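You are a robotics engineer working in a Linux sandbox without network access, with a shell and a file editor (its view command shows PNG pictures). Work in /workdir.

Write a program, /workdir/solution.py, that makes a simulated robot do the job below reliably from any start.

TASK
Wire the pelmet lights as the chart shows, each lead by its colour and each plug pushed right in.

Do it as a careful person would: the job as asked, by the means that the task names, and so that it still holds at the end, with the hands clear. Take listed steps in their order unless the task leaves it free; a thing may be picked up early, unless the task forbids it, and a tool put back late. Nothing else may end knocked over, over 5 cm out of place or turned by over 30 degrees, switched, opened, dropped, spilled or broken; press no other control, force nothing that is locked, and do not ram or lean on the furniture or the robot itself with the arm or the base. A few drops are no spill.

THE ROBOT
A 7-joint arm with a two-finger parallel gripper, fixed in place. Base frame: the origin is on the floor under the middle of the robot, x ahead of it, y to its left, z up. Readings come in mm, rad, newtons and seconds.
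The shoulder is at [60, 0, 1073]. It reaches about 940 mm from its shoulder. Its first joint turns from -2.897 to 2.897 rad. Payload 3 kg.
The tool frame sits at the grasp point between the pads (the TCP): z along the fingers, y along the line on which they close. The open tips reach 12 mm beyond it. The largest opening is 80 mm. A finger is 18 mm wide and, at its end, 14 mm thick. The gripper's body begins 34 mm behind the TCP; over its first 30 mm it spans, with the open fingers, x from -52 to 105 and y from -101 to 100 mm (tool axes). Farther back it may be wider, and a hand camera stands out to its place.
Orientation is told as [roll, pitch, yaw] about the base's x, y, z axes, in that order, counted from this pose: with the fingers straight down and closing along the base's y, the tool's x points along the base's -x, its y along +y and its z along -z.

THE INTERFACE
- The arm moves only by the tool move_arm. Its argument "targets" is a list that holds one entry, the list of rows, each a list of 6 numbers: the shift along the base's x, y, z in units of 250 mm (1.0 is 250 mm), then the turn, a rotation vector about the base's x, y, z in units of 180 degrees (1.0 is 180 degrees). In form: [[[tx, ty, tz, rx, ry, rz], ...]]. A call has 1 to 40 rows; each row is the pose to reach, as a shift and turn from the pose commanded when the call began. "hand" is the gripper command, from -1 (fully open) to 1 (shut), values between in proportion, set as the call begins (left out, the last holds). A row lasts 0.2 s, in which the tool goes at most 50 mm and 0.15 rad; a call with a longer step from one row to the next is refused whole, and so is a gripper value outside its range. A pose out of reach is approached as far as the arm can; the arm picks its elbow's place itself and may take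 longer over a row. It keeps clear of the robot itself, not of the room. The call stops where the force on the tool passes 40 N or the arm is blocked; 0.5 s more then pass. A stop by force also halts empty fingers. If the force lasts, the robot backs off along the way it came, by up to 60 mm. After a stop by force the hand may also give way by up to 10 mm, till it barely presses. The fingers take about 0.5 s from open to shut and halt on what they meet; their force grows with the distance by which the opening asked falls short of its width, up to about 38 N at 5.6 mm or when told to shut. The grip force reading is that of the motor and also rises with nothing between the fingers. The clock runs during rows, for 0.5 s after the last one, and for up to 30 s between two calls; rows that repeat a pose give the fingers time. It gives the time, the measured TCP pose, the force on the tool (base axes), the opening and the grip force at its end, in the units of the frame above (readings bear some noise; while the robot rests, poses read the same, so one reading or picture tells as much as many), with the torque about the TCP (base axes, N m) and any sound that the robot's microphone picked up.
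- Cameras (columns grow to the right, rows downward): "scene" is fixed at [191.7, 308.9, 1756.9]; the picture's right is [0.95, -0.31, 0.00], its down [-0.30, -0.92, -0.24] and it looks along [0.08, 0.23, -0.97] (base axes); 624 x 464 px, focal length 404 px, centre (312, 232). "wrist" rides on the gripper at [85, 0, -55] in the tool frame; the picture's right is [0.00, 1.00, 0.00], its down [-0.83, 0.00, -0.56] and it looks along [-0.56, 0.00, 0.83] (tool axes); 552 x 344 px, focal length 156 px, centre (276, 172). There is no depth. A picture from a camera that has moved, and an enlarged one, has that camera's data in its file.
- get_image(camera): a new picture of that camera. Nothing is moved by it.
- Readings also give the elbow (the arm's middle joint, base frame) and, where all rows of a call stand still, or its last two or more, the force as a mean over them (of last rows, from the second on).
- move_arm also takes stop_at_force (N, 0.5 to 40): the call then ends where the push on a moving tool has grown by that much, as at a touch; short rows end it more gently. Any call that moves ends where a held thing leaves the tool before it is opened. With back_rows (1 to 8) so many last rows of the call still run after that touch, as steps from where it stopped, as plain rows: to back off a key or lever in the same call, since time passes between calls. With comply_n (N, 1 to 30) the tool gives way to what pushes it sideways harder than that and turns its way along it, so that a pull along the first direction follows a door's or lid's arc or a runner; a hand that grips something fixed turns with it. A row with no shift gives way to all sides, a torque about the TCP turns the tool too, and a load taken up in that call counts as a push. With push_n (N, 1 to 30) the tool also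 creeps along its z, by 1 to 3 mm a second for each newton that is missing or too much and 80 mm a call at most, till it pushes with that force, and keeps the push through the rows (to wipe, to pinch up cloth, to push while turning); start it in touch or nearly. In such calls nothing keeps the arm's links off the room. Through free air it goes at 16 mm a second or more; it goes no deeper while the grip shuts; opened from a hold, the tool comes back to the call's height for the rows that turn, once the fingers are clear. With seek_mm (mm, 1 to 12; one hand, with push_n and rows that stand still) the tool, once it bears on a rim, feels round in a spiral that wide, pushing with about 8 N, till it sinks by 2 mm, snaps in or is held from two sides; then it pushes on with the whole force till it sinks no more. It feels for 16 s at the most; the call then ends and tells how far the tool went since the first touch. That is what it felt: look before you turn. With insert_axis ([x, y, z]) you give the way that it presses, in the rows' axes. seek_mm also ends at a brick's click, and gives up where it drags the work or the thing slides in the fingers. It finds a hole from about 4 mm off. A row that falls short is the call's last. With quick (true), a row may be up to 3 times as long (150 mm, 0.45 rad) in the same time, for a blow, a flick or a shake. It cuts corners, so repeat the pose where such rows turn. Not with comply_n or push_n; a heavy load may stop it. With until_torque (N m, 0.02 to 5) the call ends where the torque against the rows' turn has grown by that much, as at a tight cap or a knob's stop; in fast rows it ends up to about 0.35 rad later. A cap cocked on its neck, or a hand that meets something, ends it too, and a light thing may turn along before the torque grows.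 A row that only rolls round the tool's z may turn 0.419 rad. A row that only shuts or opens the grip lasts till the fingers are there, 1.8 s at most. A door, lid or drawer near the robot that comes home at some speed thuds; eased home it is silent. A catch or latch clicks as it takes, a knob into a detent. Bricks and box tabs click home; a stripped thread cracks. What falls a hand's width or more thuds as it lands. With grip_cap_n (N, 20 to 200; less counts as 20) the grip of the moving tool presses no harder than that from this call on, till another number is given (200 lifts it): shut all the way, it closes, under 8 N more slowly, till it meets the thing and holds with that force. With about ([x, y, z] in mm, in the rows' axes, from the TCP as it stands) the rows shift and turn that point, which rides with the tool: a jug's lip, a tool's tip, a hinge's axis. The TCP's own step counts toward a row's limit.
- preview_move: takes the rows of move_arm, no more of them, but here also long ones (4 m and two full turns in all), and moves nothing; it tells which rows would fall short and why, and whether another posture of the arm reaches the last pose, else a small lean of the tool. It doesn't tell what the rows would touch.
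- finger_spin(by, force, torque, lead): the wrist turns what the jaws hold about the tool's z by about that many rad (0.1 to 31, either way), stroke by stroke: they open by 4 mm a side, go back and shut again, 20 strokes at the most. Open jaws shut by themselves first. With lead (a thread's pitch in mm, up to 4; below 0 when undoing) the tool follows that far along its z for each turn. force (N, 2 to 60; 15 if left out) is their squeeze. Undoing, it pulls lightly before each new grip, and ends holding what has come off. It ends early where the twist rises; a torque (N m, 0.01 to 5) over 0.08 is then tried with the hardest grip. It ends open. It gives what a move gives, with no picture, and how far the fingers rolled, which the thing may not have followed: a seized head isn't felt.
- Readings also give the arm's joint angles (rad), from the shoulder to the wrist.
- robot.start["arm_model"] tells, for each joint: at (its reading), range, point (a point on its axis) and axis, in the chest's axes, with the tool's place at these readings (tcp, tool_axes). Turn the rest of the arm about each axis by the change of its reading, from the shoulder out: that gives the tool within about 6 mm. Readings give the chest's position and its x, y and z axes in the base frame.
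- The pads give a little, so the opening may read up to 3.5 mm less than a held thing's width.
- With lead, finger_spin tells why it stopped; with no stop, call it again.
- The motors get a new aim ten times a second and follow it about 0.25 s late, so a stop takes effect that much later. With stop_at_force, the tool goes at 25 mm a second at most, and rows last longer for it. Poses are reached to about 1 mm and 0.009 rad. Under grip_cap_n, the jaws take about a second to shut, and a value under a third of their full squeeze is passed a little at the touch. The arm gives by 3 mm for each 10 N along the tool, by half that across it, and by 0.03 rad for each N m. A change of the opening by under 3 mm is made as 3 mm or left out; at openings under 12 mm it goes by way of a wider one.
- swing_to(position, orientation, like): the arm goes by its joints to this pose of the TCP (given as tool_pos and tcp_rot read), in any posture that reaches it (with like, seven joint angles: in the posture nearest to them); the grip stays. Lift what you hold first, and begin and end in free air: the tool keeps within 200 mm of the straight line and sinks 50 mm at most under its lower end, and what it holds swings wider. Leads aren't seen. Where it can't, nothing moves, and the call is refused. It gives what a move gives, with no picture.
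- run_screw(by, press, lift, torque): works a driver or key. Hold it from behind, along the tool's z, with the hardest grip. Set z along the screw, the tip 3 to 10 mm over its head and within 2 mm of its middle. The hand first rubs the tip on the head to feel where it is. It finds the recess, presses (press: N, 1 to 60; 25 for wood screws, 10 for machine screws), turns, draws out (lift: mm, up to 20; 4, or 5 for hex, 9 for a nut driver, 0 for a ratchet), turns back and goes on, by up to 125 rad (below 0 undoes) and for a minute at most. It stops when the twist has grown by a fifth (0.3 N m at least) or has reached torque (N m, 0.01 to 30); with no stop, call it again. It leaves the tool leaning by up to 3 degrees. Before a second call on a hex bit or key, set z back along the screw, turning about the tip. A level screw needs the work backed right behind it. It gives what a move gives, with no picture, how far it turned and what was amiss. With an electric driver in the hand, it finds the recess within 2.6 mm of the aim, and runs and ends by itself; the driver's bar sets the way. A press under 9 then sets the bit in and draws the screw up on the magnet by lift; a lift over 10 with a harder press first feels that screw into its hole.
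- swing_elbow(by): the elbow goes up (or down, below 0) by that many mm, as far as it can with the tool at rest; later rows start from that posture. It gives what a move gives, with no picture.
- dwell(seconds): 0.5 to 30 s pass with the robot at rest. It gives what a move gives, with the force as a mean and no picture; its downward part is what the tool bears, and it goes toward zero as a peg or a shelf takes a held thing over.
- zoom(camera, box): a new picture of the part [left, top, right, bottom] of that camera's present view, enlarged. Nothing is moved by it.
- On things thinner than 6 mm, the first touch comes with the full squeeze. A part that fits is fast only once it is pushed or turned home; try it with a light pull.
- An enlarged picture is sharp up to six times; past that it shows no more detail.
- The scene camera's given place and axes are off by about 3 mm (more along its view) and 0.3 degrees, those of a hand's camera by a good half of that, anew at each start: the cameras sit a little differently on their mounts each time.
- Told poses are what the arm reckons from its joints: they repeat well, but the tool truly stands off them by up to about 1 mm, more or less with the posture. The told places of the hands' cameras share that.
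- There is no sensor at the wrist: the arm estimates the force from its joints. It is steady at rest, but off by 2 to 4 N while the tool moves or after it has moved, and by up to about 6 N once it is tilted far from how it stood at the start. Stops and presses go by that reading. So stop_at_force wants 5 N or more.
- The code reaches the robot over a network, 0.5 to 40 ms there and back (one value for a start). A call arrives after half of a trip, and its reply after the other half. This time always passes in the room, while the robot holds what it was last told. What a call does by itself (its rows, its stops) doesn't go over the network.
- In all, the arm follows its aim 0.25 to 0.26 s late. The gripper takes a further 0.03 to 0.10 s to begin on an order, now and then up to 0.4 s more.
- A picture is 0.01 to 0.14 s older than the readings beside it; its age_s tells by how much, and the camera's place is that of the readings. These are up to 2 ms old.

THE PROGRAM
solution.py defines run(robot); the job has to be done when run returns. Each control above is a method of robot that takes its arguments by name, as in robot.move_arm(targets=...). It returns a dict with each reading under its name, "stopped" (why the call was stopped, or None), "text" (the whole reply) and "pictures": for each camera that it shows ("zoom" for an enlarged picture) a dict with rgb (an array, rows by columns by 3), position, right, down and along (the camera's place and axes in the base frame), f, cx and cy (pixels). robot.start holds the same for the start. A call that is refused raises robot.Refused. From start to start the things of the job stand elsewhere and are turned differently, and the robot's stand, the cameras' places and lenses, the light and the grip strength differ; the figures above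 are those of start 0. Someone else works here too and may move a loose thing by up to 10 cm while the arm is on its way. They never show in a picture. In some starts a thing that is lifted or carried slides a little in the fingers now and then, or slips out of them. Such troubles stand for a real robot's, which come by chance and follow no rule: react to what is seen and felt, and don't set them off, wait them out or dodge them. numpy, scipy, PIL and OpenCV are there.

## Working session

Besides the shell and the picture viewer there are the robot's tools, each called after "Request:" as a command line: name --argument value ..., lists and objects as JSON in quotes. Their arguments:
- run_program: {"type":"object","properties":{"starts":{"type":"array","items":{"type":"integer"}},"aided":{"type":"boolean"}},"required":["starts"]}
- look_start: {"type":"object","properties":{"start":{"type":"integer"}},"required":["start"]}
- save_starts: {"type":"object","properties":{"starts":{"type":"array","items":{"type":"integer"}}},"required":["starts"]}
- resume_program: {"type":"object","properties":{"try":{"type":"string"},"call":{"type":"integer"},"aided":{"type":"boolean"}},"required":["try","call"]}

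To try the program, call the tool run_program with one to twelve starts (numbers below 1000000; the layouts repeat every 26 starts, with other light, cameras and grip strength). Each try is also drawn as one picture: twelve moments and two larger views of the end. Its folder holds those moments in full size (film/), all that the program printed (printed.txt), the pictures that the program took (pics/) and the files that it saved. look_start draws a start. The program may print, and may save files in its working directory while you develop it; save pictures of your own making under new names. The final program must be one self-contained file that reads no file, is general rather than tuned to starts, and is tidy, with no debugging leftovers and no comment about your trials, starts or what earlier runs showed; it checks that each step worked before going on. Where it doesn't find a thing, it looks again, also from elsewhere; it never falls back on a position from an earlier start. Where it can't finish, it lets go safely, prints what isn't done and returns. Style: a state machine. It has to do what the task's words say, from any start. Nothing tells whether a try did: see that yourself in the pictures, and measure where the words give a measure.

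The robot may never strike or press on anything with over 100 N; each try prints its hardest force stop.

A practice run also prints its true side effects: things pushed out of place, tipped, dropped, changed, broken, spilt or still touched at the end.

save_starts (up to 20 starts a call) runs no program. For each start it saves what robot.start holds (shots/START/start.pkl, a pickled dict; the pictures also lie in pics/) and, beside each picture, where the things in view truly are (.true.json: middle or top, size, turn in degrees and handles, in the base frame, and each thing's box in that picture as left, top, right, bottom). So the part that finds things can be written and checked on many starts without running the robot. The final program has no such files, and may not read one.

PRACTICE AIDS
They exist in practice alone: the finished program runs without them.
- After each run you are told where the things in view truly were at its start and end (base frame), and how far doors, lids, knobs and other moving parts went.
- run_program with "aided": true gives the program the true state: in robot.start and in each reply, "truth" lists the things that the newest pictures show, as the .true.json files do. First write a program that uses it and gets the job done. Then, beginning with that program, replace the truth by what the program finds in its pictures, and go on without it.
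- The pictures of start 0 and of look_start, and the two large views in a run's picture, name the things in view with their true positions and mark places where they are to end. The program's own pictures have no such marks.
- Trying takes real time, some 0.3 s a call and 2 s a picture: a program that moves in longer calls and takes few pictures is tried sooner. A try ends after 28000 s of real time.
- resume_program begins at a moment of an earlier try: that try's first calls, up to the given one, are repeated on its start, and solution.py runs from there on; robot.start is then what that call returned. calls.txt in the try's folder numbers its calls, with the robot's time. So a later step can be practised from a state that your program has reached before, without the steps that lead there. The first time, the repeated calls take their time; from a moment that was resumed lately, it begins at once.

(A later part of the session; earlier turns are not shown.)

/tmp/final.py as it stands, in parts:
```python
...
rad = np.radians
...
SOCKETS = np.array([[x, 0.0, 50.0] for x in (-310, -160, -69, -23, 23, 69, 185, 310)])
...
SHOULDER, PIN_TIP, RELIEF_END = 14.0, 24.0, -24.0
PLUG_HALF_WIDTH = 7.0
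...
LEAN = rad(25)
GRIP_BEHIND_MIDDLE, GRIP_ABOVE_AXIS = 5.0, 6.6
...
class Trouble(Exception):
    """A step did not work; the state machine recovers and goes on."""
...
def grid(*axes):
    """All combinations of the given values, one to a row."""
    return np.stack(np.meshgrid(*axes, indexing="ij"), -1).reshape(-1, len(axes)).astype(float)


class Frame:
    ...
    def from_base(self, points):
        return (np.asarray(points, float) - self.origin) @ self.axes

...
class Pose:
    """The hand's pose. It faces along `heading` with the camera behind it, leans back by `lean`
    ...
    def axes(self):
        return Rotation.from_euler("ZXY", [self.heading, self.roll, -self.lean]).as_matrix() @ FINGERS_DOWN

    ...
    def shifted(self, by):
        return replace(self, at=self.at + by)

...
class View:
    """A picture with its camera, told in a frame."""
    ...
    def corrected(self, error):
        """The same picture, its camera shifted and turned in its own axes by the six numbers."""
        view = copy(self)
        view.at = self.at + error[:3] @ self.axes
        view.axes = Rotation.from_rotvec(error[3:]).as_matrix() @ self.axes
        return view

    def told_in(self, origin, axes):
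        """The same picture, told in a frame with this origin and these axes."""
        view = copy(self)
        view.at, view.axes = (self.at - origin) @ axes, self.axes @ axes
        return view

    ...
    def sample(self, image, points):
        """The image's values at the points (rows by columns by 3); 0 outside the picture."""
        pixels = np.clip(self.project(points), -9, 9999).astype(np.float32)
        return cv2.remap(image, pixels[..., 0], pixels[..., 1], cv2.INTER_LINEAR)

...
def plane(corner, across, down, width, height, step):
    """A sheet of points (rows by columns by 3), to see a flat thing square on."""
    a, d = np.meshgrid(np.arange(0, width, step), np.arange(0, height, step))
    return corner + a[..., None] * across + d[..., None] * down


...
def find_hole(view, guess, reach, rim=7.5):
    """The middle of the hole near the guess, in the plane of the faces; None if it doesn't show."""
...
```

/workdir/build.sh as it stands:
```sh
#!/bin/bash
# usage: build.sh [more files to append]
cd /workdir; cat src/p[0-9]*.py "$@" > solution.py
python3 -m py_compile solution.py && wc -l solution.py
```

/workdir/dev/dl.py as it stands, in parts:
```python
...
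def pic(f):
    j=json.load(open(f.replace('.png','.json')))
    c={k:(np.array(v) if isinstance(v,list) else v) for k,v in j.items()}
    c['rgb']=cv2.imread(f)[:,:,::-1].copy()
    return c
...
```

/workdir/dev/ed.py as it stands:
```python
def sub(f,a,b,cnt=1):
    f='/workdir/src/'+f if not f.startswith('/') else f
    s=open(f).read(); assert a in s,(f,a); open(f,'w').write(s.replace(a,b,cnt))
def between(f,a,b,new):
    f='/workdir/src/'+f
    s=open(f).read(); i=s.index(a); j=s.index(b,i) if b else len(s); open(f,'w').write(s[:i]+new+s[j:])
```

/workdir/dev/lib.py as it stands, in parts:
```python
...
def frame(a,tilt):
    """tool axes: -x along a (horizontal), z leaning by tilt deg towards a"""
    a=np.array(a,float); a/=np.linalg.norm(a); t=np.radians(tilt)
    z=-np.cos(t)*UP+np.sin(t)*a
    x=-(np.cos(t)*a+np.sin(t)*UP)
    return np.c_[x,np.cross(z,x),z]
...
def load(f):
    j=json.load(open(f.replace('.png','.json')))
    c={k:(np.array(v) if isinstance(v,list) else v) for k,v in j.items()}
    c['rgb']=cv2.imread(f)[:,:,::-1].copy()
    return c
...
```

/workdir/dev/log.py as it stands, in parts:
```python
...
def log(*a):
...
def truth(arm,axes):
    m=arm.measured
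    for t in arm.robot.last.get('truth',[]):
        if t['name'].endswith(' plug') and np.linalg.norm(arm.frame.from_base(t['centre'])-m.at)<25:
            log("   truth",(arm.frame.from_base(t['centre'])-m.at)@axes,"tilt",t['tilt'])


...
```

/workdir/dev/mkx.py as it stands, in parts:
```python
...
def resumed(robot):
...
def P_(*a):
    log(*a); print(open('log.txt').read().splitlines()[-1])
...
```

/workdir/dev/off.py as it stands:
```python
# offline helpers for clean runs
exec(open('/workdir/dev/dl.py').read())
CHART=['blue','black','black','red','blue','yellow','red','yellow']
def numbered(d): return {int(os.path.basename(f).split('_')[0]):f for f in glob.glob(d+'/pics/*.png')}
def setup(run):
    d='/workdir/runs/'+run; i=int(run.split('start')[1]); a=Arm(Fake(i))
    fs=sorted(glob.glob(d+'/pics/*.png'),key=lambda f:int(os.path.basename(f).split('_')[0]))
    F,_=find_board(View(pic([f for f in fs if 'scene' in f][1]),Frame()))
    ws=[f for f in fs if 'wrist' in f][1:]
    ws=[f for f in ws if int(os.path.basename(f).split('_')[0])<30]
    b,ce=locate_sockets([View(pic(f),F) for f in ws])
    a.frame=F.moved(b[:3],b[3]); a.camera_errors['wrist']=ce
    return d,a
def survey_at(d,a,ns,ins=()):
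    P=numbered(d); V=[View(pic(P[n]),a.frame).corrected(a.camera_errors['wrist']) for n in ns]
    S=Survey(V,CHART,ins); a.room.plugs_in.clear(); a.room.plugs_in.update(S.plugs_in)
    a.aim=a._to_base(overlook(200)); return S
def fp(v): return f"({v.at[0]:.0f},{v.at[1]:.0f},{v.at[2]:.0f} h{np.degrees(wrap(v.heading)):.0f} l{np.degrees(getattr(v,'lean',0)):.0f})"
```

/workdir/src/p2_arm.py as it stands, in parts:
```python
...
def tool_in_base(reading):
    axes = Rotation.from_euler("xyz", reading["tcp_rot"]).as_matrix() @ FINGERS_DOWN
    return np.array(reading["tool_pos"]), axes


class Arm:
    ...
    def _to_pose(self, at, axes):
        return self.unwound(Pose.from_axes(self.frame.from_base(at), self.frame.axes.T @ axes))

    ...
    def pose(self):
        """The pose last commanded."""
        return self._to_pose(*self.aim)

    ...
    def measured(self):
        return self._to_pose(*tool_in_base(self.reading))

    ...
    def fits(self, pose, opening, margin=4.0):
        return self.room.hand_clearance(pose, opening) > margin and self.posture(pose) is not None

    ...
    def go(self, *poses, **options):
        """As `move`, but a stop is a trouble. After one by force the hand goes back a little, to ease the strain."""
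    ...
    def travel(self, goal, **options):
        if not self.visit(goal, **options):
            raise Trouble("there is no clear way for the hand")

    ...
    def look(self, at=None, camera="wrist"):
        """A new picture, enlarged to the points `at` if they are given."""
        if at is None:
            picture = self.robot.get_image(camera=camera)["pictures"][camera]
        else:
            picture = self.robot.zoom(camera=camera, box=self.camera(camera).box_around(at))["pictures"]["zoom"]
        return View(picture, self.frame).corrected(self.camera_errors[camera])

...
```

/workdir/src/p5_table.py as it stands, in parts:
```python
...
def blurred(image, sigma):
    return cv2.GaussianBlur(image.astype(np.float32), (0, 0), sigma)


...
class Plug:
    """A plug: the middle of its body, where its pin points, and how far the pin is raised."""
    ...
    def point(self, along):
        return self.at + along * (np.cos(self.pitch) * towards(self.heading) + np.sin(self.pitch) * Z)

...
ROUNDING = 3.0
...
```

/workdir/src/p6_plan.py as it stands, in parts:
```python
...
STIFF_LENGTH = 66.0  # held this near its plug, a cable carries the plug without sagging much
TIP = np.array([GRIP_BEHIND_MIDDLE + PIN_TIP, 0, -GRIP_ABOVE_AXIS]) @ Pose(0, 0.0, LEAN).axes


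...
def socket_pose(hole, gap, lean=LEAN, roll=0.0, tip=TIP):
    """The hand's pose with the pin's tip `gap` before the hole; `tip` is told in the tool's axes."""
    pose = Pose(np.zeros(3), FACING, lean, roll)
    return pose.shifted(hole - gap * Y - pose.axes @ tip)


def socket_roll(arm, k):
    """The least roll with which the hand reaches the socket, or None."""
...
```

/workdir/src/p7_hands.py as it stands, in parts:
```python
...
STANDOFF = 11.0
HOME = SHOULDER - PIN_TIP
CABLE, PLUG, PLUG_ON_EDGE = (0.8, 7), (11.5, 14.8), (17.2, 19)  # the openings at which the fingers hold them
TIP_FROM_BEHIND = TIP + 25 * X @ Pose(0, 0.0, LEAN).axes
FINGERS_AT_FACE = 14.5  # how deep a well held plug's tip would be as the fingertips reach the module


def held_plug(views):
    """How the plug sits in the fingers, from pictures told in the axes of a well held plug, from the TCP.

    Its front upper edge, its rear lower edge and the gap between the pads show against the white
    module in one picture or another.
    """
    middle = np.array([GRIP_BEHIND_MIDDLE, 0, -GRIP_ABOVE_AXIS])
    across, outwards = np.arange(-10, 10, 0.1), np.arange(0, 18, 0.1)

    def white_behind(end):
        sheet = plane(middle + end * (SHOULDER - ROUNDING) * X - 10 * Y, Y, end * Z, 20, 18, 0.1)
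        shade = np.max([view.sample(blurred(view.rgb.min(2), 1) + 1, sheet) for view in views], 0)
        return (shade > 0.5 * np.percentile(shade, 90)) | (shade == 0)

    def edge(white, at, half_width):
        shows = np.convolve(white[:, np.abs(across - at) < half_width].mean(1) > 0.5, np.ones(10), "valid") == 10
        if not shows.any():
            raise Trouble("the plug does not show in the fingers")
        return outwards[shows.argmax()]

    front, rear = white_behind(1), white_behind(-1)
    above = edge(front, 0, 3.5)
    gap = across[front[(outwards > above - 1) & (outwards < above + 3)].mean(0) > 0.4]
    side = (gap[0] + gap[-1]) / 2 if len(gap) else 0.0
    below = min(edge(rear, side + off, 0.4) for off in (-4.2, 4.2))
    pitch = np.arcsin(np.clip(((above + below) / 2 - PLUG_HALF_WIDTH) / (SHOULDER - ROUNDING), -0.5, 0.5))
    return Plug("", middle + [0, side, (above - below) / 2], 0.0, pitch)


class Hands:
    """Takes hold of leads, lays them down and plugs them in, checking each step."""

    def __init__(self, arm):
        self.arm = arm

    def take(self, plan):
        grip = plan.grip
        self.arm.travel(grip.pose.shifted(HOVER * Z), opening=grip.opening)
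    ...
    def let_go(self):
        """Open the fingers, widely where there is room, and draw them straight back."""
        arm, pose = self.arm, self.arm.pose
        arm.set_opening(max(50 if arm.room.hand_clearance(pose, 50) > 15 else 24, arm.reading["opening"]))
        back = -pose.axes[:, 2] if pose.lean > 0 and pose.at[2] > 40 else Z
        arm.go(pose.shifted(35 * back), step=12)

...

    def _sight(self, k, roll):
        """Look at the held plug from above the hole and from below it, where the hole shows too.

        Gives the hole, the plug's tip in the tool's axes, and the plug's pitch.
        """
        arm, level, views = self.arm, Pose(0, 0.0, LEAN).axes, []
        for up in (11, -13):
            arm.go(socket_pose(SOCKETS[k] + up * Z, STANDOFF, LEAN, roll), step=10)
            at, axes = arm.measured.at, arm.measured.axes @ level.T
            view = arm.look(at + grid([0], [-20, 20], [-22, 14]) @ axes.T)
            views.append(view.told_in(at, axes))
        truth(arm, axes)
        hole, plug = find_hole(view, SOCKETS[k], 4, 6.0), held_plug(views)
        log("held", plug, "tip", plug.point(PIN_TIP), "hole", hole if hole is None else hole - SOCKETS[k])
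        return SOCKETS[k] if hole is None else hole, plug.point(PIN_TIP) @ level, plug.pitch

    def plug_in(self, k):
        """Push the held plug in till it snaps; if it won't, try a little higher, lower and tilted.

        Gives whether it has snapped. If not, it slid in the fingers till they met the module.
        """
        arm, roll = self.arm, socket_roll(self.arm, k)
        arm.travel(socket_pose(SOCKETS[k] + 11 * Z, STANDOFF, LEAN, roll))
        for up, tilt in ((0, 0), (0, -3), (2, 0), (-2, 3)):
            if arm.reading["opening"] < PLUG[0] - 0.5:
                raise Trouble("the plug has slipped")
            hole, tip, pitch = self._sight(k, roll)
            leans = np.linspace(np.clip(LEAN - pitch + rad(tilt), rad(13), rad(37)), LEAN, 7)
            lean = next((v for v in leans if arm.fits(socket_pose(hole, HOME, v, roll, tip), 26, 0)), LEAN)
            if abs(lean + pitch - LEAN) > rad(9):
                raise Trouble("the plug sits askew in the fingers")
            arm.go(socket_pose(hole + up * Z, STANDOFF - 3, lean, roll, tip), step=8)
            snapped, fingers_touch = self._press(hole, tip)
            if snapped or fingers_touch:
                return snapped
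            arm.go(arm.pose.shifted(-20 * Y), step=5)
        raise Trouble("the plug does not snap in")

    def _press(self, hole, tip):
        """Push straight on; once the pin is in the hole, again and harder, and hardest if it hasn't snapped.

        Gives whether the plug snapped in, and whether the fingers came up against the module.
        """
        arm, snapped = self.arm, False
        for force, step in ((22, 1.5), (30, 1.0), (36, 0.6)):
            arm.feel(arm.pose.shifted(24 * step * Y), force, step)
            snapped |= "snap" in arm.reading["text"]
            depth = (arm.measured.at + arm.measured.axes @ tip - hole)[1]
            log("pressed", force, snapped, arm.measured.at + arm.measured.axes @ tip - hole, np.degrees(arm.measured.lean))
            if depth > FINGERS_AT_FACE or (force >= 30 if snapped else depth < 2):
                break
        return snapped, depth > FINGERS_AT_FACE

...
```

View /tmp/a1581.png

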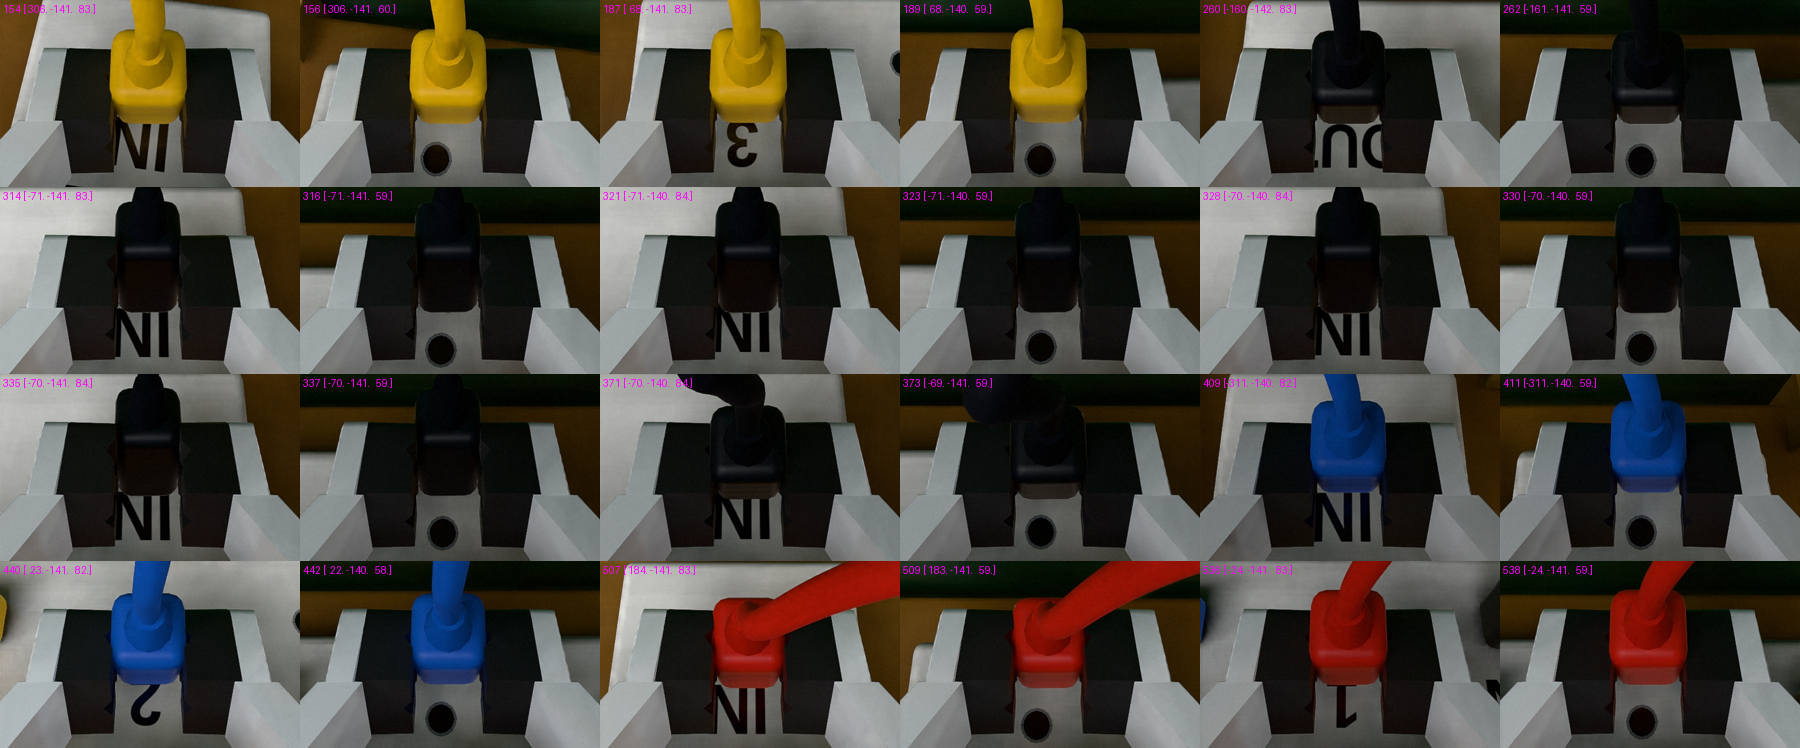

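View /tmp/a1774.png

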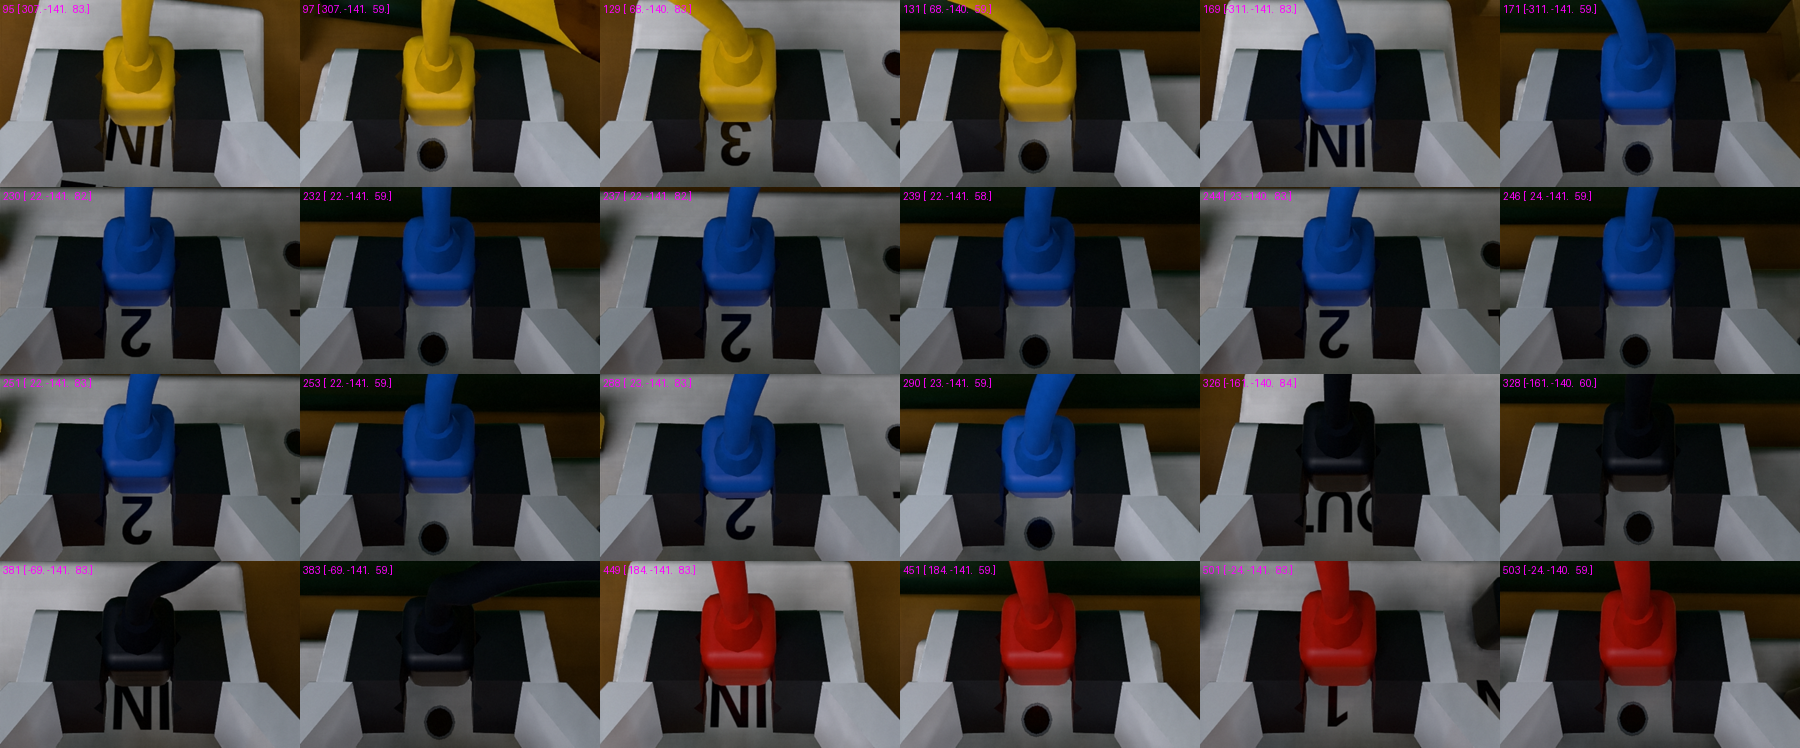

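```bash
cd /workdir && cat > /tmp/t3.py <<'E'
exec(open('/workdir/dev/off.py').read())
def sights(run):
    d,a=setup(run); P=numbered(d); out=[]
    S=a.robot.start; w=S['pictures']['wrist']; at0,ax0=tool_in_base(S)
    C0=np.array([w['right'],w['down'],w['along']])
    for n in sorted(P):
        if 'zoom' not in P[n]: continue
        j=json.load(open(P[n][:-4]+'.json')); p=a.frame.from_base(j['position'])
        along=np.array(j['along'])@a.frame.axes
        if p[2]<92 and along[1]>0.75 and -150<p[1]<-130:
            C=np.array([j['right'],j['down'],j['along']]); turn=C.T@C0
            at=np.array(j['position'])-turn@(np.array(w['position'])-at0); ax=turn@ax0
            m=a._to_pose(at,ax); level=Pose(0,0.0,LEAN).axes
            v=View(pic(P[n]),a.frame).corrected(a.camera_errors['wrist'])
            out.append((n,m,v,v.told_in(m.at,m.axes@level.T)))
    return [(out[i],out[i+1]) for i in range(0,len(out)-1,2)]
if __name__=='__main__':
  for run in sys.argv[1:]:
    print(run)
    for A,B in sights(run):
        k=int(np.argmin(np.abs(SOCKETS[:,0]-A[1].at[0])))
        hole=find_hole(B[2],SOCKETS[k],4,6.0)
        try:
            pl=held_plug([A[3],B[3]]); s=f"mid {np.round(pl.at,1)} pitch {np.degrees(pl.pitch):.1f} tip {np.round(pl.point(PIN_TIP),1)}"
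        except Trouble as t: s=str(t)
        print(' ',A[0],k,s,'hole',None if hole is None else np.round(hole-SOCKETS[k],1))
E
python3 /tmp/t3.py 044_start1774 044_start1581 044_start1709 044_start1809; sed -n 205,250p runs/044_start1774/calls.txt | tr '\n' ';'
```

```text
044_start1774
  95 7 mid [ 5.  -0.6 -6.4] pitch 0.0 tip [29.  -0.6 -6.4] hole [ 0.   0.  -0.3]
  129 5 mid [ 5.  -0.5 -7.6] pitch 2.3 tip [29.  -0.5 -6.7] hole [0.3 0.  0.1]
  169 0 mid [ 5.  -0.6 -6.7] pitch 1.0 tip [29.  -0.6 -6.3] hole [0.3 0.  0.2]
  230 4 mid [ 5.  -0.5 -7.6] pitch -0.3 tip [29.  -0.5 -7.8] hole [0.8 0.  1.9]
  237 4 mid [ 5.  -0.5 -7.6] pitch -0.3 tip [29.  -0.5 -7.8] hole [1.  0.  1.7]
  244 4 mid [ 5.  -0.5 -7.6] pitch -0.3 tip [29.  -0.5 -7.8] hole [1.1 0.  1.7]
  251 4 mid [ 5.  -0.5 -7.6] pitch -0.3 tip [29.  -0.5 -7.8] hole [0.7 0.  1.8]
  288 4 mid [ 5.  -0.5 -6.4] pitch -6.0 tip [28.9 -0.5 -9. ] hole [-0.3  0.   0.7]
  326 1 mid [ 5.  -0.6 -8. ] pitch 0.3 tip [29.  -0.6 -7.9] hole [-0.1  0.   0.4]
  381 2 mid [ 5.  -0.5 -6.5] pitch 0.0 tip [29.  -0.5 -6.5] hole [-0.1  0.   0.4]
  449 6 mid [ 5.  -0.5 -6.9] pitch 1.0 tip [29.  -0.5 -6.5] hole [ 0.1  0.  -0.1]
  501 3 mid [ 5.  -0.5 -7.2] pitch 3.4 tip [29.  -0.5 -5.7] hole [0.  0.  0.2]
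044_start1581
  154 7 mid [ 5.   0.3 -7.5] pitch 1.6 tip [29.   0.3 -6.8] hole [0.2 0.  0.1]
  187 5 mid [ 5.   0.3 -7.8] pitch 1.8 tip [29.   0.3 -7. ] hole [0.1 0.  0. ]
  260 1 mid [ 5.   0.3 -7.4] pitch 1.3 tip [29.   0.3 -6.8] hole [ 0.2  0.  -0. ]
  314 2 mid [ 5.   0.3 -8.8] pitch 10.7 tip [28.6  0.3 -4.3] hole [ 0.1  0.  -0.1]
  321 2 mid [ 5.   0.2 -8.8] pitch 10.7 tip [28.6  0.2 -4.3] hole [-0.1  0.   0.1]
  328 2 mid [ 5.   0.2 -8.7] pitch 11.0 tip [28.6  0.2 -4.1] hole [0.2 0.  0.1]
  335 2 mid [ 5.   0.3 -9.2] pitch 8.9 tip [28.7  0.3 -5.5] hole [0.1 0.  0. ]
  371 2 mid [ 5.   0.3 -7.1] pitch 1.6 tip [29.   0.3 -6.4] hole [0.2 0.  0.1]
  409 0 mid [ 5.   0.2 -8.4] pitch 0.3 tip [29.   0.2 -8.2] hole [0.2 0.  0.1]
  440 4 mid [ 5.   0.2 -7.2] pitch -0.3 tip [29.   0.2 -7.4] hole [ 0.1  0.  -0. ]
  507 6 mid [ 5.   0.2 -6.4] pitch -0.5 tip [29.   0.2 -6.6] hole [0.1 0.  0.2]
  536 3 mid [ 5.   0.2 -7.5] pitch 2.1 tip [29.   0.2 -6.6] hole [0.1 0.  0.2]
044_start1709
  171 1 mid [ 5.   1.7 -7.1] pitch -3.6 tip [29.   1.7 -8.6] hole [0.9 0.  0.4]
  204 2 mid [ 5.   1.6 -5.7] pitch 0.0 tip [29.   1.6 -5.7] hole [0.9 0.  0.5]
  279 6 mid [ 5.   1.7 -6.2] pitch 0.0 tip [29.   1.7 -6.2] hole [0.4 0.  0.3]
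  309 3 mid [ 5.   1.6 -6.9] pitch 0.5 tip [29.   1.6 -6.7] hole [1.  0.  0.3]
  347 7 mid [ 5.   1.7 -5. ] pitch 6.5 tip [28.8  1.7 -2.3] hole [ 0.8  0.  -0. ]
  402 5 the plug does not show in the fingers hole None
  523 5 mid [ 5.  -3.8 -4.1] pitch -9.4 tip [28.7 -3.8 -8. ] hole None
  530 5 mid [ 5.   1.7 -4.5] pitch 6.8 tip [28.8  1.7 -1.7] hole None
  537 5 mid [ 5.  -3.3 -4.1] pitch -9.4 tip [28.7 -3.3 -8. ] hole None
  544 5 mid [ 5.   1.7 -4.2] pitch 8.4 tip [28.7  1.7 -0.7] hole None
  578 5 mid [ 5.   1.7 -7.6] pitch 7.0 tip [28.8  1.7 -4.7] hole [0.7 0.  0.3]
  646 0 mid [ 5.   1.6 -6.4] pitch 0.3 tip [29.   1.6 -6.3] hole [1.1 0.  0.4]
  701 4 mid [ 5.   1.7 -6.5] pitch 0.5 tip [29.   1.7 -6.3] hole [0.7 0.  0.5]
044_start1809
  57 1 mid [ 5.  -0.1 -7.6] pitch 1.3 tip [29.  -0.1 -7.1] hole [-0.2  0.   0.2]
  120 2 mid [ 5.  -0.1 -7.6] pitch -5.7 tip [ 28.9  -0.1 -10. ] hole [-0.4  0.   0.6]
  201 4 mid [ 5.  -0.1 -7.7] pitch 1.0 tip [29.  -0.1 -7.3] hole [-0.2  0.   0.4]
  258 0 mid [ 5.  -0.1 -6.9] pitch 0.5 tip [29.  -0.1 -6.7] hole [-0.1  0.   0. ]
  296 7 mid [ 5.  -0.1 -7.2] pitch 0.3 tip [29.  -0.1 -7. ] hole [-0.4  0.   0.7]
  444 5 the plug does not show in the fingers hole [2.4 0.  3.3]
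  476 5 mid [ 5.  -3.  -0.6] pitch 15.8 tip [28.1 -3.   5.9] hole [0.3 0.  1.1]
  656 6 mid [ 5.  -0.1 -7.2] pitch 1.3 tip [29.  -0.1 -6.6] hole [-0.7  0.   0.4]
  684 3 mid [ 5.  -0.1 -8. ] pitch 1.3 tip [29.  -0.1 -7.5] hole [-0.4  0.   0.8]
  714 5 mid [ 5.  -3.5 -0.6] pitch 15.8 tip [28.1 -3.5  5.9] hole [1.6 0.  1.5]
  772 5 mid [ 5.  -2.2 -1.8] pitch 23.9 tip [26.9 -2.2  7.9] hole None
  830 5 mid [ 5.  -0.1 -8.7] pitch 0.0 tip [29.  -0.1 -8.7] hole [-0.3  0.   0.6]
205 608.7 s move_arm;206 608.8 s zoom;207 610.2 s move_arm;208 611.5 s move_arm;209 613.0 s move_arm;210 614.4 s move_arm;211 614.4 s zoom;212 616.0 s move_arm;213 616.0 s zoom;214 617.3 s move_arm;215 619.0 s move_arm;216 620.5 s move_arm;217 626.6 s move_arm;218 628.9 s move_arm;219 630.6 s move_arm;220 632.7 s move_arm;221 635.9 s move_arm;222 641.4 s move_arm;223 649.1 s move_arm;224 652.7 s swing_to;225 660.4 s move_arm;226 660.5 s zoom;227 669.2 s move_arm;228 669.2 s zoom;229 677.9 s move_arm;230 677.9 s zoom;231 681.6 s move_arm;232 683.5 s move_arm;233 683.5 s zoom;234 684.7 s move_arm;235 684.7 s zoom;236 685.8 s move_arm;237 689.1 s move_arm;238 690.4 s move_arm;239 708.0 s move_arm;240 712.7 s move_arm;241 720.9 s move_arm;242 729.1 s move_arm;243 733.9 s move_arm;244 734.6 s move_arm;245 734.6 s zoom;246 736.2 s move_arm;247 736.2 s zoom;248 737.5 s move_arm;249 741.7 s move_arm;250 744.4 s move_arm;
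```

```bash
cd /workdir && grep -B12 -A12 "pressed 22 False \[[^]]*, -7\.[04]," runs/038_start773/log.txt runs/038_start597/log.txt | cut -c1-260 | sed 's/runs\/038_start//' | grep -v -E "option|strays"; sed -n 188,209p runs/044_start1774/calls.txt | tr '\n' ';'; ls runs/044_start1774 runs/044_start1774/film
```

```text
773/log.txt-[248] gaps {0: None, 1: None, 2: None, 3: None, 4: None, 5: np.float64(0.0), 6: 0.25, 7: np.float64(0.0)}
773/log.txt-[248] PLAN red (-225.9,-195.8,13.6 h-139 l25 r0) slack 0.00 twist 33.00 False to 3 
773/log.txt-[251] hover red(-228.6,-198.2,9.0 h-168 p-10.0) 0.91 1.42
773/log.txt-[253] hover red(-229.4,-197.4,9.8 h-162 p-13.8) 0.88 0.37
773/log.txt-[256] shut 13.00 0.59
773/log.txt-[266] held (5.0,-1.1,-5.2 h0 p7.3) tip [28.8, -1.1, -2.1] hole [0.1, 0.0, -0.4]
773/log.txt:[268] pressed 22 False [0.3, -7.0, -2.2] 17.53
773/log.txt-[273] held (5.0,-0.9,-3.4 h0 p12.3) tip [28.4, -0.9, 1.7] hole [0.0, 0.0, -0.3]
773/log.txt-[275] pressed 22 False [0.4, -6.9, 1.3] 13.01
773/log.txt-[280] held (5.0,-0.8,-3.4 h0 p15.0) tip [28.2, -0.8, 2.8] hole [-0.1, 0.0, -0.5]
773/log.txt-[280] TROUBLE the plug sits askew in the fingers
773/log.txt-[294] SURVEY 10 black(222.1,-139.2,7.0 h37 p0.0) black(-204.3,-91.7,7.0 h-170 p-0.0) red(-23.9,-101.2,7.0 h102 p0.0) blue(318.8,-172.3,7.0 h10 p0.0) blue(-198.6,-118.9,7.0 h150 p0.0)
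773/log.txt-[294] gaps {0: None, 1: None, 2: None, 3: None, 4: None, 5: np.float64(0.0), 6: np.float64(0.0), 7: np.float64(0.0)}
--
597/log.txt-[346] gaps {0: np.float64(0.0), 1: np.float64(0.0), 2: np.float64(0.0), 3: None, 4: np.float64(0.0), 5: None, 6: None, 7: None}
597/log.txt-[346] spot [-280.0, -215.0, 7.0] 0.83 True
597/log.txt-[346] PLAN red (-209.4,-201.5,13.6 h166 l25 r0) slack 0.00 twist 0.00 False to 6 
597/log.txt-[349] hover red(-213.3,-199.3,7.0 h164 p0.0) 0.92 1.83
597/log.txt-[351] hover red(-212.9,-199.5,7.0 h164 p0.0) 0.90 0.44
597/log.txt-[354] shut 13.10 -0.09
597/log.txt-[369] held (5.0,-0.6,-4.9 h0 p-3.9) tip [28.9, -0.6, -6.6] hole [-0.5, 0.0, -0.5]
597/log.txt:[371] pressed 22 False [9.1, -7.4, -0.9] 28.42
597/log.txt-[376] held (5.0,-0.6,-4.9 h0 p-3.9) tip [28.9, -0.6, -6.6] hole [0.2, 0.0, 0.2]
597/log.txt-[378]    < stopped in row 13: the force on the tool changed by as much as was ask ['heard: snap'] [-0.9, -0.7, -0.5]
597/log.txt-[378] pressed 22 True [0.2, 2.1, 1.3] 26.01
597/log.txt-[379] pressed 30 True [0.2, 2.1, 1.3] 26.01
597/log.txt-[387] SURVEY 14 red(-177.1,-215.3,7.0 h152 p0.0) yellow(289.9,-140.5,7.0 h-6 p0.0) yellow(-79.4,-163.0,7.0 h-32 p-0.0)
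597/log.txt-[387] gaps {0: 0.25, 1: np.float64(0.0), 2: np.float64(0.0), 3: None, 4: np.float64(0.0), 5: None, 6: np.float64(0.0), 7: None}
597/log.txt-[387] PLAN red (-172.7,-217.6,13.6 h152 l25 r0) slack 0.00 twist 0.00 False to 3 
597/log.txt-[390] hover red(-178.8,-214.7,7.0 h152 p0.0) 0.87 1.86
188 592.1 s move_arm;189 592.8 s move_arm;190 592.8 s zoom;191 594.5 s move_arm;192 594.5 s zoom;193 595.9 s move_arm;194 597.0 s move_arm;195 598.5 s move_arm;196 600.0 s move_arm;197 600.0 s zoom;198 601.6 s move_arm;199 601.6 s zoom;200 602.6 s move_arm;201 603.7 s move_arm;202 605.2 s move_arm;203 607.1 s move_arm;204 607.1 s zoom;205 608.7 s move_arm;206 608.8 s zoom;207 610.2 s move_arm;208 611.5 s move_arm;209 613.0 s move_arm;runs/044_start1774:
calls.txt
film
film.png
pics
printed.txt
solution.py

runs/044_start1774/film:
00_0s.png
01_31s.png
02_85s.png
03_134s.png
04_213s.png
05_309s.png
06_443s.png
07_627s.png
08_881s.png
09_1041s.png
10_1230s.png
11_1452s.png
```

```bash
cd /workdir && grep -l seek_mm runs/*/solution.py | tr '\n' ' '; f=$(grep -l seek_mm runs/*/solution.py | tail -1); grep -n -B12 -A14 seek_mm $f | head -70; grep -h -iE "seek|felt|sank" runs/*/log.txt runs/*/printed.txt | cut -c1-220 | tail -40
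```

```text
runs/008_start4/solution.py runs/012_start0/solution.py runs/012_start13/solution.py runs/012_start24/solution.py runs/013_start0/solution.py runs/013_start13/solution.py runs/013_start24/solution.py 334-    def travel(self, goal, height=110.0, **options):
335-        way = self.way_to(goal, max(self.reading["opening"], options.get("opening", 0)), height=height)
336-        if way is None:
337-            raise Trouble("there is no clear way for the hand")
338-        self.go(*way, **options)
339-
340-    def feel(self, goal, force, step=2.0):
341-        """Go slowly towards the goal. True if something was touched on the way."""
342-        return self.move(goal, step=step, stop_at_force=force) is not None
343-
344-    def push(self, force, seek=None):
345-        """Push towards the board, feeling round for the hole if `seek` is given. True if a plug snapped in."""
346:        search = {"seek_mm": seek} if seek else {}
347-        self._call(np.zeros((3 if seek else 12, 6)), push_n=force, insert_axis=self.frame.axes[:, 1].tolist(), **search)
348-        self.settle()
349-        return self.snapped
350-
351-    @property
352-    def snapped(self):
353-        return "snap" in self.reading["text"]
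354-
355-    def settle(self):
356-        """Take the measured pose as the commanded one."""
357-        self.aim = tool_in_base(self.reading)
358-
359-    def set_opening(self, opening):
360-        """Gives the opening that the fingers came to."""
[853]    < move_arm stopped in row 3: it sank and bears again, or is held from two sides; the commanded pose is now the measured one [] [-3.0, -0.7, 0.7]
[854]    < move_arm stopped in row 3: it sank and bears again, or is held from two sides; the commanded pose is now the measured one [] [-1.5, -0.8, 0.6]
[876] felt -8.72
[877]    < move_arm stopped in row 3: it sank and bears again, or is held from two sides; the commanded pose is now the measured one ['heard: snap'] [-0.2, -2.3, 0.7]
[968] felt -2.81
[969]    < move_arm stopped in row 3: it sank and bears again, or is held from two sides; the commanded pose is now the measured one ['heard: snap'] [-0.6, -1.0, 0.7]
[989] felt -5.58
[990]    < move_arm stopped in row 3: it sank and bears again, or is held from two sides; the commanded pose is now the measured one [] [1.4, 1.2, 0.2]
[991]    < move_arm stopped in row 3: it sank and bears again, or is held from two sides; the commanded pose is now the measured one [] [0.0, -1.6, 1.3]
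[1013] felt -8.22
[1014]    < move_arm stopped in row 3: it sank and bears again, or is held from two sides; the commanded pose is now the measured one [] [0.9, 0.6, 0.0]
[1015]    < move_arm stopped in row 3: it sank and bears again, or is held from two sides; the commanded pose is now the measured one [] [1.6, 3.3, -1.2]
[62] felt 5.55
[63]    < move_arm stopped in row 3: it sank and bears again, or is held from two sides; the commanded pose is now the measured one [] [-1.2, -0.4, -2.0]
[64]    < move_arm stopped in row 3: it sank and bears again, or is held from two sides; the commanded pose is now the measured one ['heard: snap'] [-1.7, -0.1, -1.2]
[84] felt 9.09
[85]    < move_arm stopped in row 3: it sank and bears again, or is held from two sides; the commanded pose is now the measured one [] [-3.2, -4.9, -1.6]
[108] felt 0.92
[132] felt -0.96
[153] felt -6.98
[154]    < move_arm stopped in row 3: it sank and bears again, or is held from two sides; the commanded pose is now the measured one [] [-1.3, -2.6, -0.9]
[155]    < move_arm stopped in row 3: it sank and bears again, or is held from two sides; the commanded pose is now the measured one [] [-1.1, -0.7, -1.7]
[177] felt 6.84
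[178]    < move_arm stopped in row 3: it sank and bears again, or is held from two sides; the commanded pose is now the measured one ['heard: snap'] [-2.9, -2.3, 1.5]
[235] felt -5.34
[236]    < move_arm stopped in row 3: it sank and bears again, or is held from two sides; the commanded pose is now the measured one ['heard: snap'] [-1.6, -1.5, -1.4]
[256] felt -4.20
[257]    < move_arm stopped in row 3: it sank and bears again, or is held from two sides; the commanded pose is now the measured one ['heard: snap'] [-1.1, -3.3, -0.5]
[293] felt 6.77
[294]    < move_arm stopped in row 3: it sank and bears again, or is held from two sides; the commanded pose is now the measured one [] [-1.7, -0.3, 0.8]
[295]    < move_arm stopped in row 3: it sank and bears again, or is held from two sides; the commanded pose is now the measured one [] [1.3, -2.2, 1.6]
[317] felt -3.55
[318]    < move_arm stopped in row 3: it sank and bears again, or is held from two sides; the commanded pose is now the measured one ['heard: snap'] [-1.5, 0.1, 1.1]
[107] felt -2.86
[108]    < move_arm stopped in row 3: it sank and bears again, or is held from two sides; the commanded pose is now the measured one ['heard: snap'] [-0.3, -0.7, 1.1]
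[128] felt -2.56
[130]    < move_arm stopped in row 3: it sank and bears again, or is held from two sides; the commanded pose is now the measured one [] [-0.1, 0.7, 1.0]
[152] felt -6.47
[154]    < move_arm stopped in row 3: it sank and bears again, or is held from two sides; the commanded pose is now the measured one ['heard: snap'] [-0.6, 0.0, -0.5]
stopped in row 3: it sank and bears again, or is held from two sides; the commanded pose is now the measured one
```

```bash
cd /workdir && python3 - <<'E'
import glob,re
import numpy as np
rows=[]
for f in sorted(glob.glob('runs/03[018]*/log.txt')):
    L=open(f).read().splitlines(); R=[]
    for i,l in enumerate(L):
        m=re.search(r'held \(([^,]*),([^,]*),(\S*) h0 p(\S*)\) tip \[([^\]]*)\] hole (.*)',l)
        if m:
            ok=any('pressed' in x and 'True' in x for x in L[i+1:i+5] if 'held' not in x)
            hole=eval(m.group(6))
            if ok and hole: R.append([float(m.group(2)),float(m.group(3)),float(m.group(4)),eval(m.group(5))[2],hole[0],hole[2]])
    R=np.array(R)
    if len(R)>3:
        # lateral and vertical error of a blind try that uses the median of the others
        for i in range(len(R)):
            o=np.median(np.delete(R,i,0),0)
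            rows.append([ (R[i,4]+R[i,0])-(o[4]+o[0]), (R[i,5]-R[i,3])-(o[5]-o[3]), R[i,2]-o[2], R[i,4]+R[i,0], R[i,5]-R[i,3]-6.6, R[i,0]-o[0]])
rows=np.array(rows); print(len(rows))
for n,name in enumerate(['lat(usual)','vert(usual)','pitch','lat(nominal)','vert(nominal)','side']):
    print(name,np.round(np.percentile(np.abs(rows[:,n]),[50,75,90,97]),1))
E
```

```text
272
lat(usual) [0.2 0.2 0.3 0.5]
vert(usual) [0.7 1.2 2.4 3.7]
pitch [1.5 2.9 5.  7.3]
lat(nominal) [0.5 0.8 1.  1.2]
vert(nominal) [0.7 1.2 2.3 3.4]
side [0.1 0.2 0.2 0.4]
```

```bash
cd /workdir && grep -h "held" runs/03[018]*/log.txt | wc -l; grep -A3 "hole None" runs/03[018]*/log.txt | cut -c1-170 | grep -E "held|pressed|TROUBLE"; cat > /tmp/t4.py <<'E'
src=open('/tmp/t3.py').read().replace("if __name__=='__main__':","if 0:")
exec(src)
import inspect
code=open('/workdir/src/p7_hands.py').read(); code=code[code.index('def held_plug'):code.index('class Hands')]
code=code.replace("    return Plug(","    global W; W=(len(gap)*0.1, above, below)\n    return Plug(")
exec(code)
for run in sys.argv[1:]:
    o=[]
    for A,B in sights(run):
        try: pl=held_plug([A[3],B[3]]); o.append(f"{A[0]}:{W[0]:.1f}")
        except Trouble as t: o.append(f"{A[0]}:--")
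    print(run,' '.join(o))
E
python3 /tmp/t4.py 044_start1774 044_start1581 044_start1709 044_start1809 044_start1608 044_start1663 044_start1687 044_start1636 044_start1574 039_start1040
```

```text
296
runs/038_start716/log.txt:[398] held (5.0,-0.1,-2.2 h0 p27.0) tip [26.4, -0.1, 8.7] hole None
runs/038_start716/log.txt-[398] TROUBLE the plug sits askew in the fingers
044_start1774 95:14.8 129:14.7 169:14.8 230:14.7 237:14.7 244:14.7 251:14.7 288:14.9 326:14.8 381:14.9 449:14.7 501:14.7
044_start1581 154:14.7 187:14.7 260:14.7 314:14.3 321:14.2 328:14.2 335:14.1 371:14.7 409:14.8 440:14.8 507:14.6 536:14.6
044_start1709 171:14.5 204:14.6 279:14.5 309:14.6 347:14.3 402:-- 523:3.8 530:12.3 537:4.7 544:12.4 578:14.3 646:14.6 701:14.5
044_start1809 57:14.9 120:14.9 201:14.9 258:14.9 296:15.0 444:-- 476:14.1 656:14.9 684:14.9 714:13.2 772:10.8 830:15.0
044_start1608 57:14.9 137:14.8 171:14.9 203:14.9 280:14.8 423:14.8 560:14.9 613:14.9
044_start1663 87:14.5 149:14.6 188:14.6 289:14.5 320:14.4 327:14.4 402:14.6 455:14.5
044_start1687 107:14.8 243:14.7 382:14.7 411:14.8 469:14.7 524:14.7 613:14.7 645:14.5 684:14.7 763:14.2 795:14.8
044_start1636 124:14.5 181:14.6 220:14.7 252:14.8 328:14.3 407:14.8 443:14.8 498:14.8
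044_start1574 129:14.5 187:12.1 225:14.6 256:14.5 291:14.1 322:14.5 534:14.5 563:14.5
039_start1040 58:14.8 121:14.9 160:14.8 195:14.6 418:14.8 801:14.8 830:14.8
```

```bash
cd /workdir && python3 - <<'E'
exec(open('dev/ed.py').read())
f='p7_hands.py'
sub(f,'''TIP_FROM_BEHIND = TIP + 25 * X @ Pose(0, 0.0, LEAN).axes
''','''WELL_HELD = Plug("", np.array([GRIP_BEHIND_MIDDLE, 0, -GRIP_ABOVE_AXIS]), 0.0)
TIP_FROM_BEHIND = TIP + 25 * X @ LEVEL
''')
between(f,'def held_plug(views):','class Hands:','''def held_plug(views):
    """How the plug sits in the fingers, from pictures told in the axes of a well held plug, from the TCP.

    Its front upper edge, its rear lower edge and the gap between the pads show against the white
    module in one picture or another. None if they don't.
    """
    middle = WELL_HELD.at
    across, outwards = np.arange(-10, 10, 0.1), np.arange(0, 18, 0.1)

    def white_behind(end):
        sheet = plane(middle + end * (SHOULDER - ROUNDING) * X - 10 * Y, Y, end * Z, 20, 18, 0.1)
        shade = np.max([view.sample(blurred(view.rgb.min(2), 1) + 1, sheet) for view in views], 0)
        return (shade > 0.5 * np.percentile(shade, 90)) | (shade == 0)

    def edge(white, at, half_width):
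        shows = np.convolve(white[:, np.abs(across - at) < half_width].mean(1) > 0.5, np.ones(10), "valid") == 10
        return outwards[shows.argmax()] if shows.any() else np.inf

    front, rear = white_behind(1), white_behind(-1)
    above = edge(front, 0, 3.5)
    if np.isinf(above):
        return None
    gap = across[front[(outwards > above - 1) & (outwards < above + 3)].mean(0) > 0.4]
    side = (gap[0] + gap[-1]) / 2 if len(gap) else 0.0
    below = min(edge(rear, side + off, 0.4) for off in (-4.2, 4.2))
    if np.isinf(below):
        return None
    pitch = np.arcsin(np.clip(((above + below) / 2 - PLUG_HALF_WIDTH) / (SHOULDER - ROUNDING), -0.5, 0.5))
    return Plug("", middle + [0, side, (above - below) / 2], 0.0, pitch)


''')
sub(f,'''        self.arm = arm

''','''        self.arm = arm
        self.last_fit = None  # of the last plug that snapped in: the hole's offset, and the plug's to the side

''')
between(f,'    def _sight(self, k, roll):','    def _press(self, hole, tip):','''    def _sight(self, k, roll):
        """Look at the held plug from above the hole and from below it, where the hole shows too.

        Gives the hole and the held plug. Where a cable hides either, they are taken to be as with the last plug.
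        """
        arm, views = self.arm, []
        for up in (11, -13):
            arm.go(socket_pose(SOCKETS[k] + up * Z, STANDOFF, LEAN, roll), step=10)
            at, axes = arm.measured.at, arm.measured.axes @ LEVEL.T
            view = arm.look(at + grid([0], [-20, 20], [-22, 14]) @ axes.T)
            views.append(view.told_in(at, axes))
        truth(arm, axes)
        hole, plug = find_hole(view, SOCKETS[k], 4, 6.0), held_plug(views)
        log("held", plug, "tip", plug and plug.point(PIN_TIP), "hole", hole if hole is None else hole - SOCKETS[k])
        if self.last_fit:
            offset, side = self.last_fit
            if hole is None or plug is None or abs(plug.at[1] - side) > 2:
                log("BLIND")
                return SOCKETS[k] + offset, replace(WELL_HELD, at=WELL_HELD.at + side * Y)
        if plug is None:
            raise Trouble("the plug does not show in the fingers")
        return SOCKETS[k] if hole is None else hole, plug

    def plug_in(self, k):
        """Push the held plug in till it snaps; if it won't, try a little higher, lower and tilted.

        Gives whether it has snapped. If not, it slid in the fingers till they met the module.
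        """
        arm, roll = self.arm, socket_roll(self.arm, k)
        arm.travel(socket_pose(SOCKETS[k] + 11 * Z, STANDOFF, LEAN, roll))
        for up, tilt in ((0, 0), (0, -3), (2, 0), (-2, 3)):
            if arm.reading["opening"] < PLUG[0] - 0.5:
                raise Trouble("the plug has slipped")
            hole, plug = self._sight(k, roll)
            tip = plug.point(PIN_TIP) @ LEVEL
            leans = np.linspace(np.clip(LEAN - plug.pitch + rad(tilt), rad(13), rad(37)), LEAN, 7)
            lean = next((v for v in leans if arm.fits(socket_pose(hole, HOME, v, roll, tip), 26, 0)), LEAN)
            if abs(lean + plug.pitch - LEAN) > rad(9):
                raise Trouble("the plug sits askew in the fingers")
            arm.go(socket_pose(hole + up * Z, STANDOFF - 3, lean, roll, tip), step=8)
            snapped, fingers_touch = self._press(hole, tip)
            if snapped:
                self.last_fit = hole - SOCKETS[k], plug.at[1]
            if snapped or fingers_touch:
                return snapped
            arm.go(arm.pose.shifted(-20 * Y), step=5)
        raise Trouble("the plug does not snap in")

''')
sub('p6_plan.py','''TIP = np.array([GRIP_BEHIND_MIDDLE + PIN_TIP, 0, -GRIP_ABOVE_AXIS]) @ Pose(0, 0.0, LEAN).axes
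''','''LEVEL = Pose(0, 0.0, LEAN).axes  # turns the axes of a well held plug into the tool's
WELL_HELD = Plug("", np.array([GRIP_BEHIND_MIDDLE, 0, -GRIP_ABOVE_AXIS]), 0.0)
TIP = WELL_HELD.point(PIN_TIP) @ LEVEL
''')
sub(f,'''WELL_HELD = Plug("", np.array([GRIP_BEHIND_MIDDLE, 0, -GRIP_ABOVE_AXIS]), 0.0)
''','')
E
./build.sh dev/log.py; python3 /tmp/t3.py 044_start1809 2>&1 | tail -5; python3 - <<'E'
import json,glob,os
# which calls took the pictures 444 / 476 of 1809 and 402 / 523 of 1709
for run,ns in (('044_start1809',(444,476,714)),('044_start1709',(402,523))):
    d='/workdir/runs/'+run
    fs=sorted(glob.glob(d+'/pics/*.png'),key=lambda f:int(os.path.basename(f).split('_')[0]))
    zs=[int(os.path.basename(f).split('_')[0]) for f in fs if 'zoom' in f]
    calls=[l.split() for l in open(d+'/calls.txt')]
    cz=[int(c[0]) for c in calls if c[-1]=='zoom']
    print(run,len(zs),len(cz),{n:cz[zs.index(n)] for n in ns})
E
```

```text
1817 solution.py
Traceback (most recent call last):
  File "/tmp/t3.py", line 24, in <module>
    pl=held_plug([A[3],B[3]]); s=f"mid {np.round(pl.at,1)} pitch {np.degrees(pl.pitch):.1f} tip {np.round(pl.point(PIN_TIP),1)}"
                                                 ^^^^^
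AttributeError: 'NoneType' object has no attribute 'at'
044_start1809 166 166 {444: 389, 476: 420, 714: 649}
044_start1709 135 135 {402: 349, 523: 465}
```

```bash
cd /workdir && cat runs/044_start1809/log.txt runs/044_start1709/log.txt | cut -c1-150; cat > dev/x10.py <<'E'
def run(robot):
    job=resumed(robot); a=job.arm; h=job.hands
    a.wary=True
    h.last_fit=FIT
    try: P_('snapped',h.plug_in(5)); h.let_go()
    except Trouble as t: P_('TROUBLE',t)
    print(open('log.txt').read())
E
(echo 'FIT=(np.array([-0.4,0,0.7]),-0.1)'; cat dev/x10.py) > dev/x10a.py; (echo 'FIT=(np.array([0.8,0,0.0]),1.7)'; cat dev/x10.py) > dev/x10b.py;  python3 dev/mkx.py 044_start1809 dev/x10a.py
```

```text
[0] FRAME [605.8052230474459, 359.0944800784417, 741.4038213247154, -0.7842464732038529]
[0] CAM [1.3945951558512135, -0.7019061506566397, 0.5625235362057002, -4.5871330271987446e-06, -0.003557101859615258, -0.002435865527885435]
[0] FRAME [373.28237213223815, 584.003029893449, 741.54596935334, 0.0017806734969200142]
[0] CAM [2.509107243038536, 1.2393557606409145, 2.274118595828895, -3.924861466302143e-05, 0.000539035541252635, 0.0015855668380825565]
1847 solution.py
```

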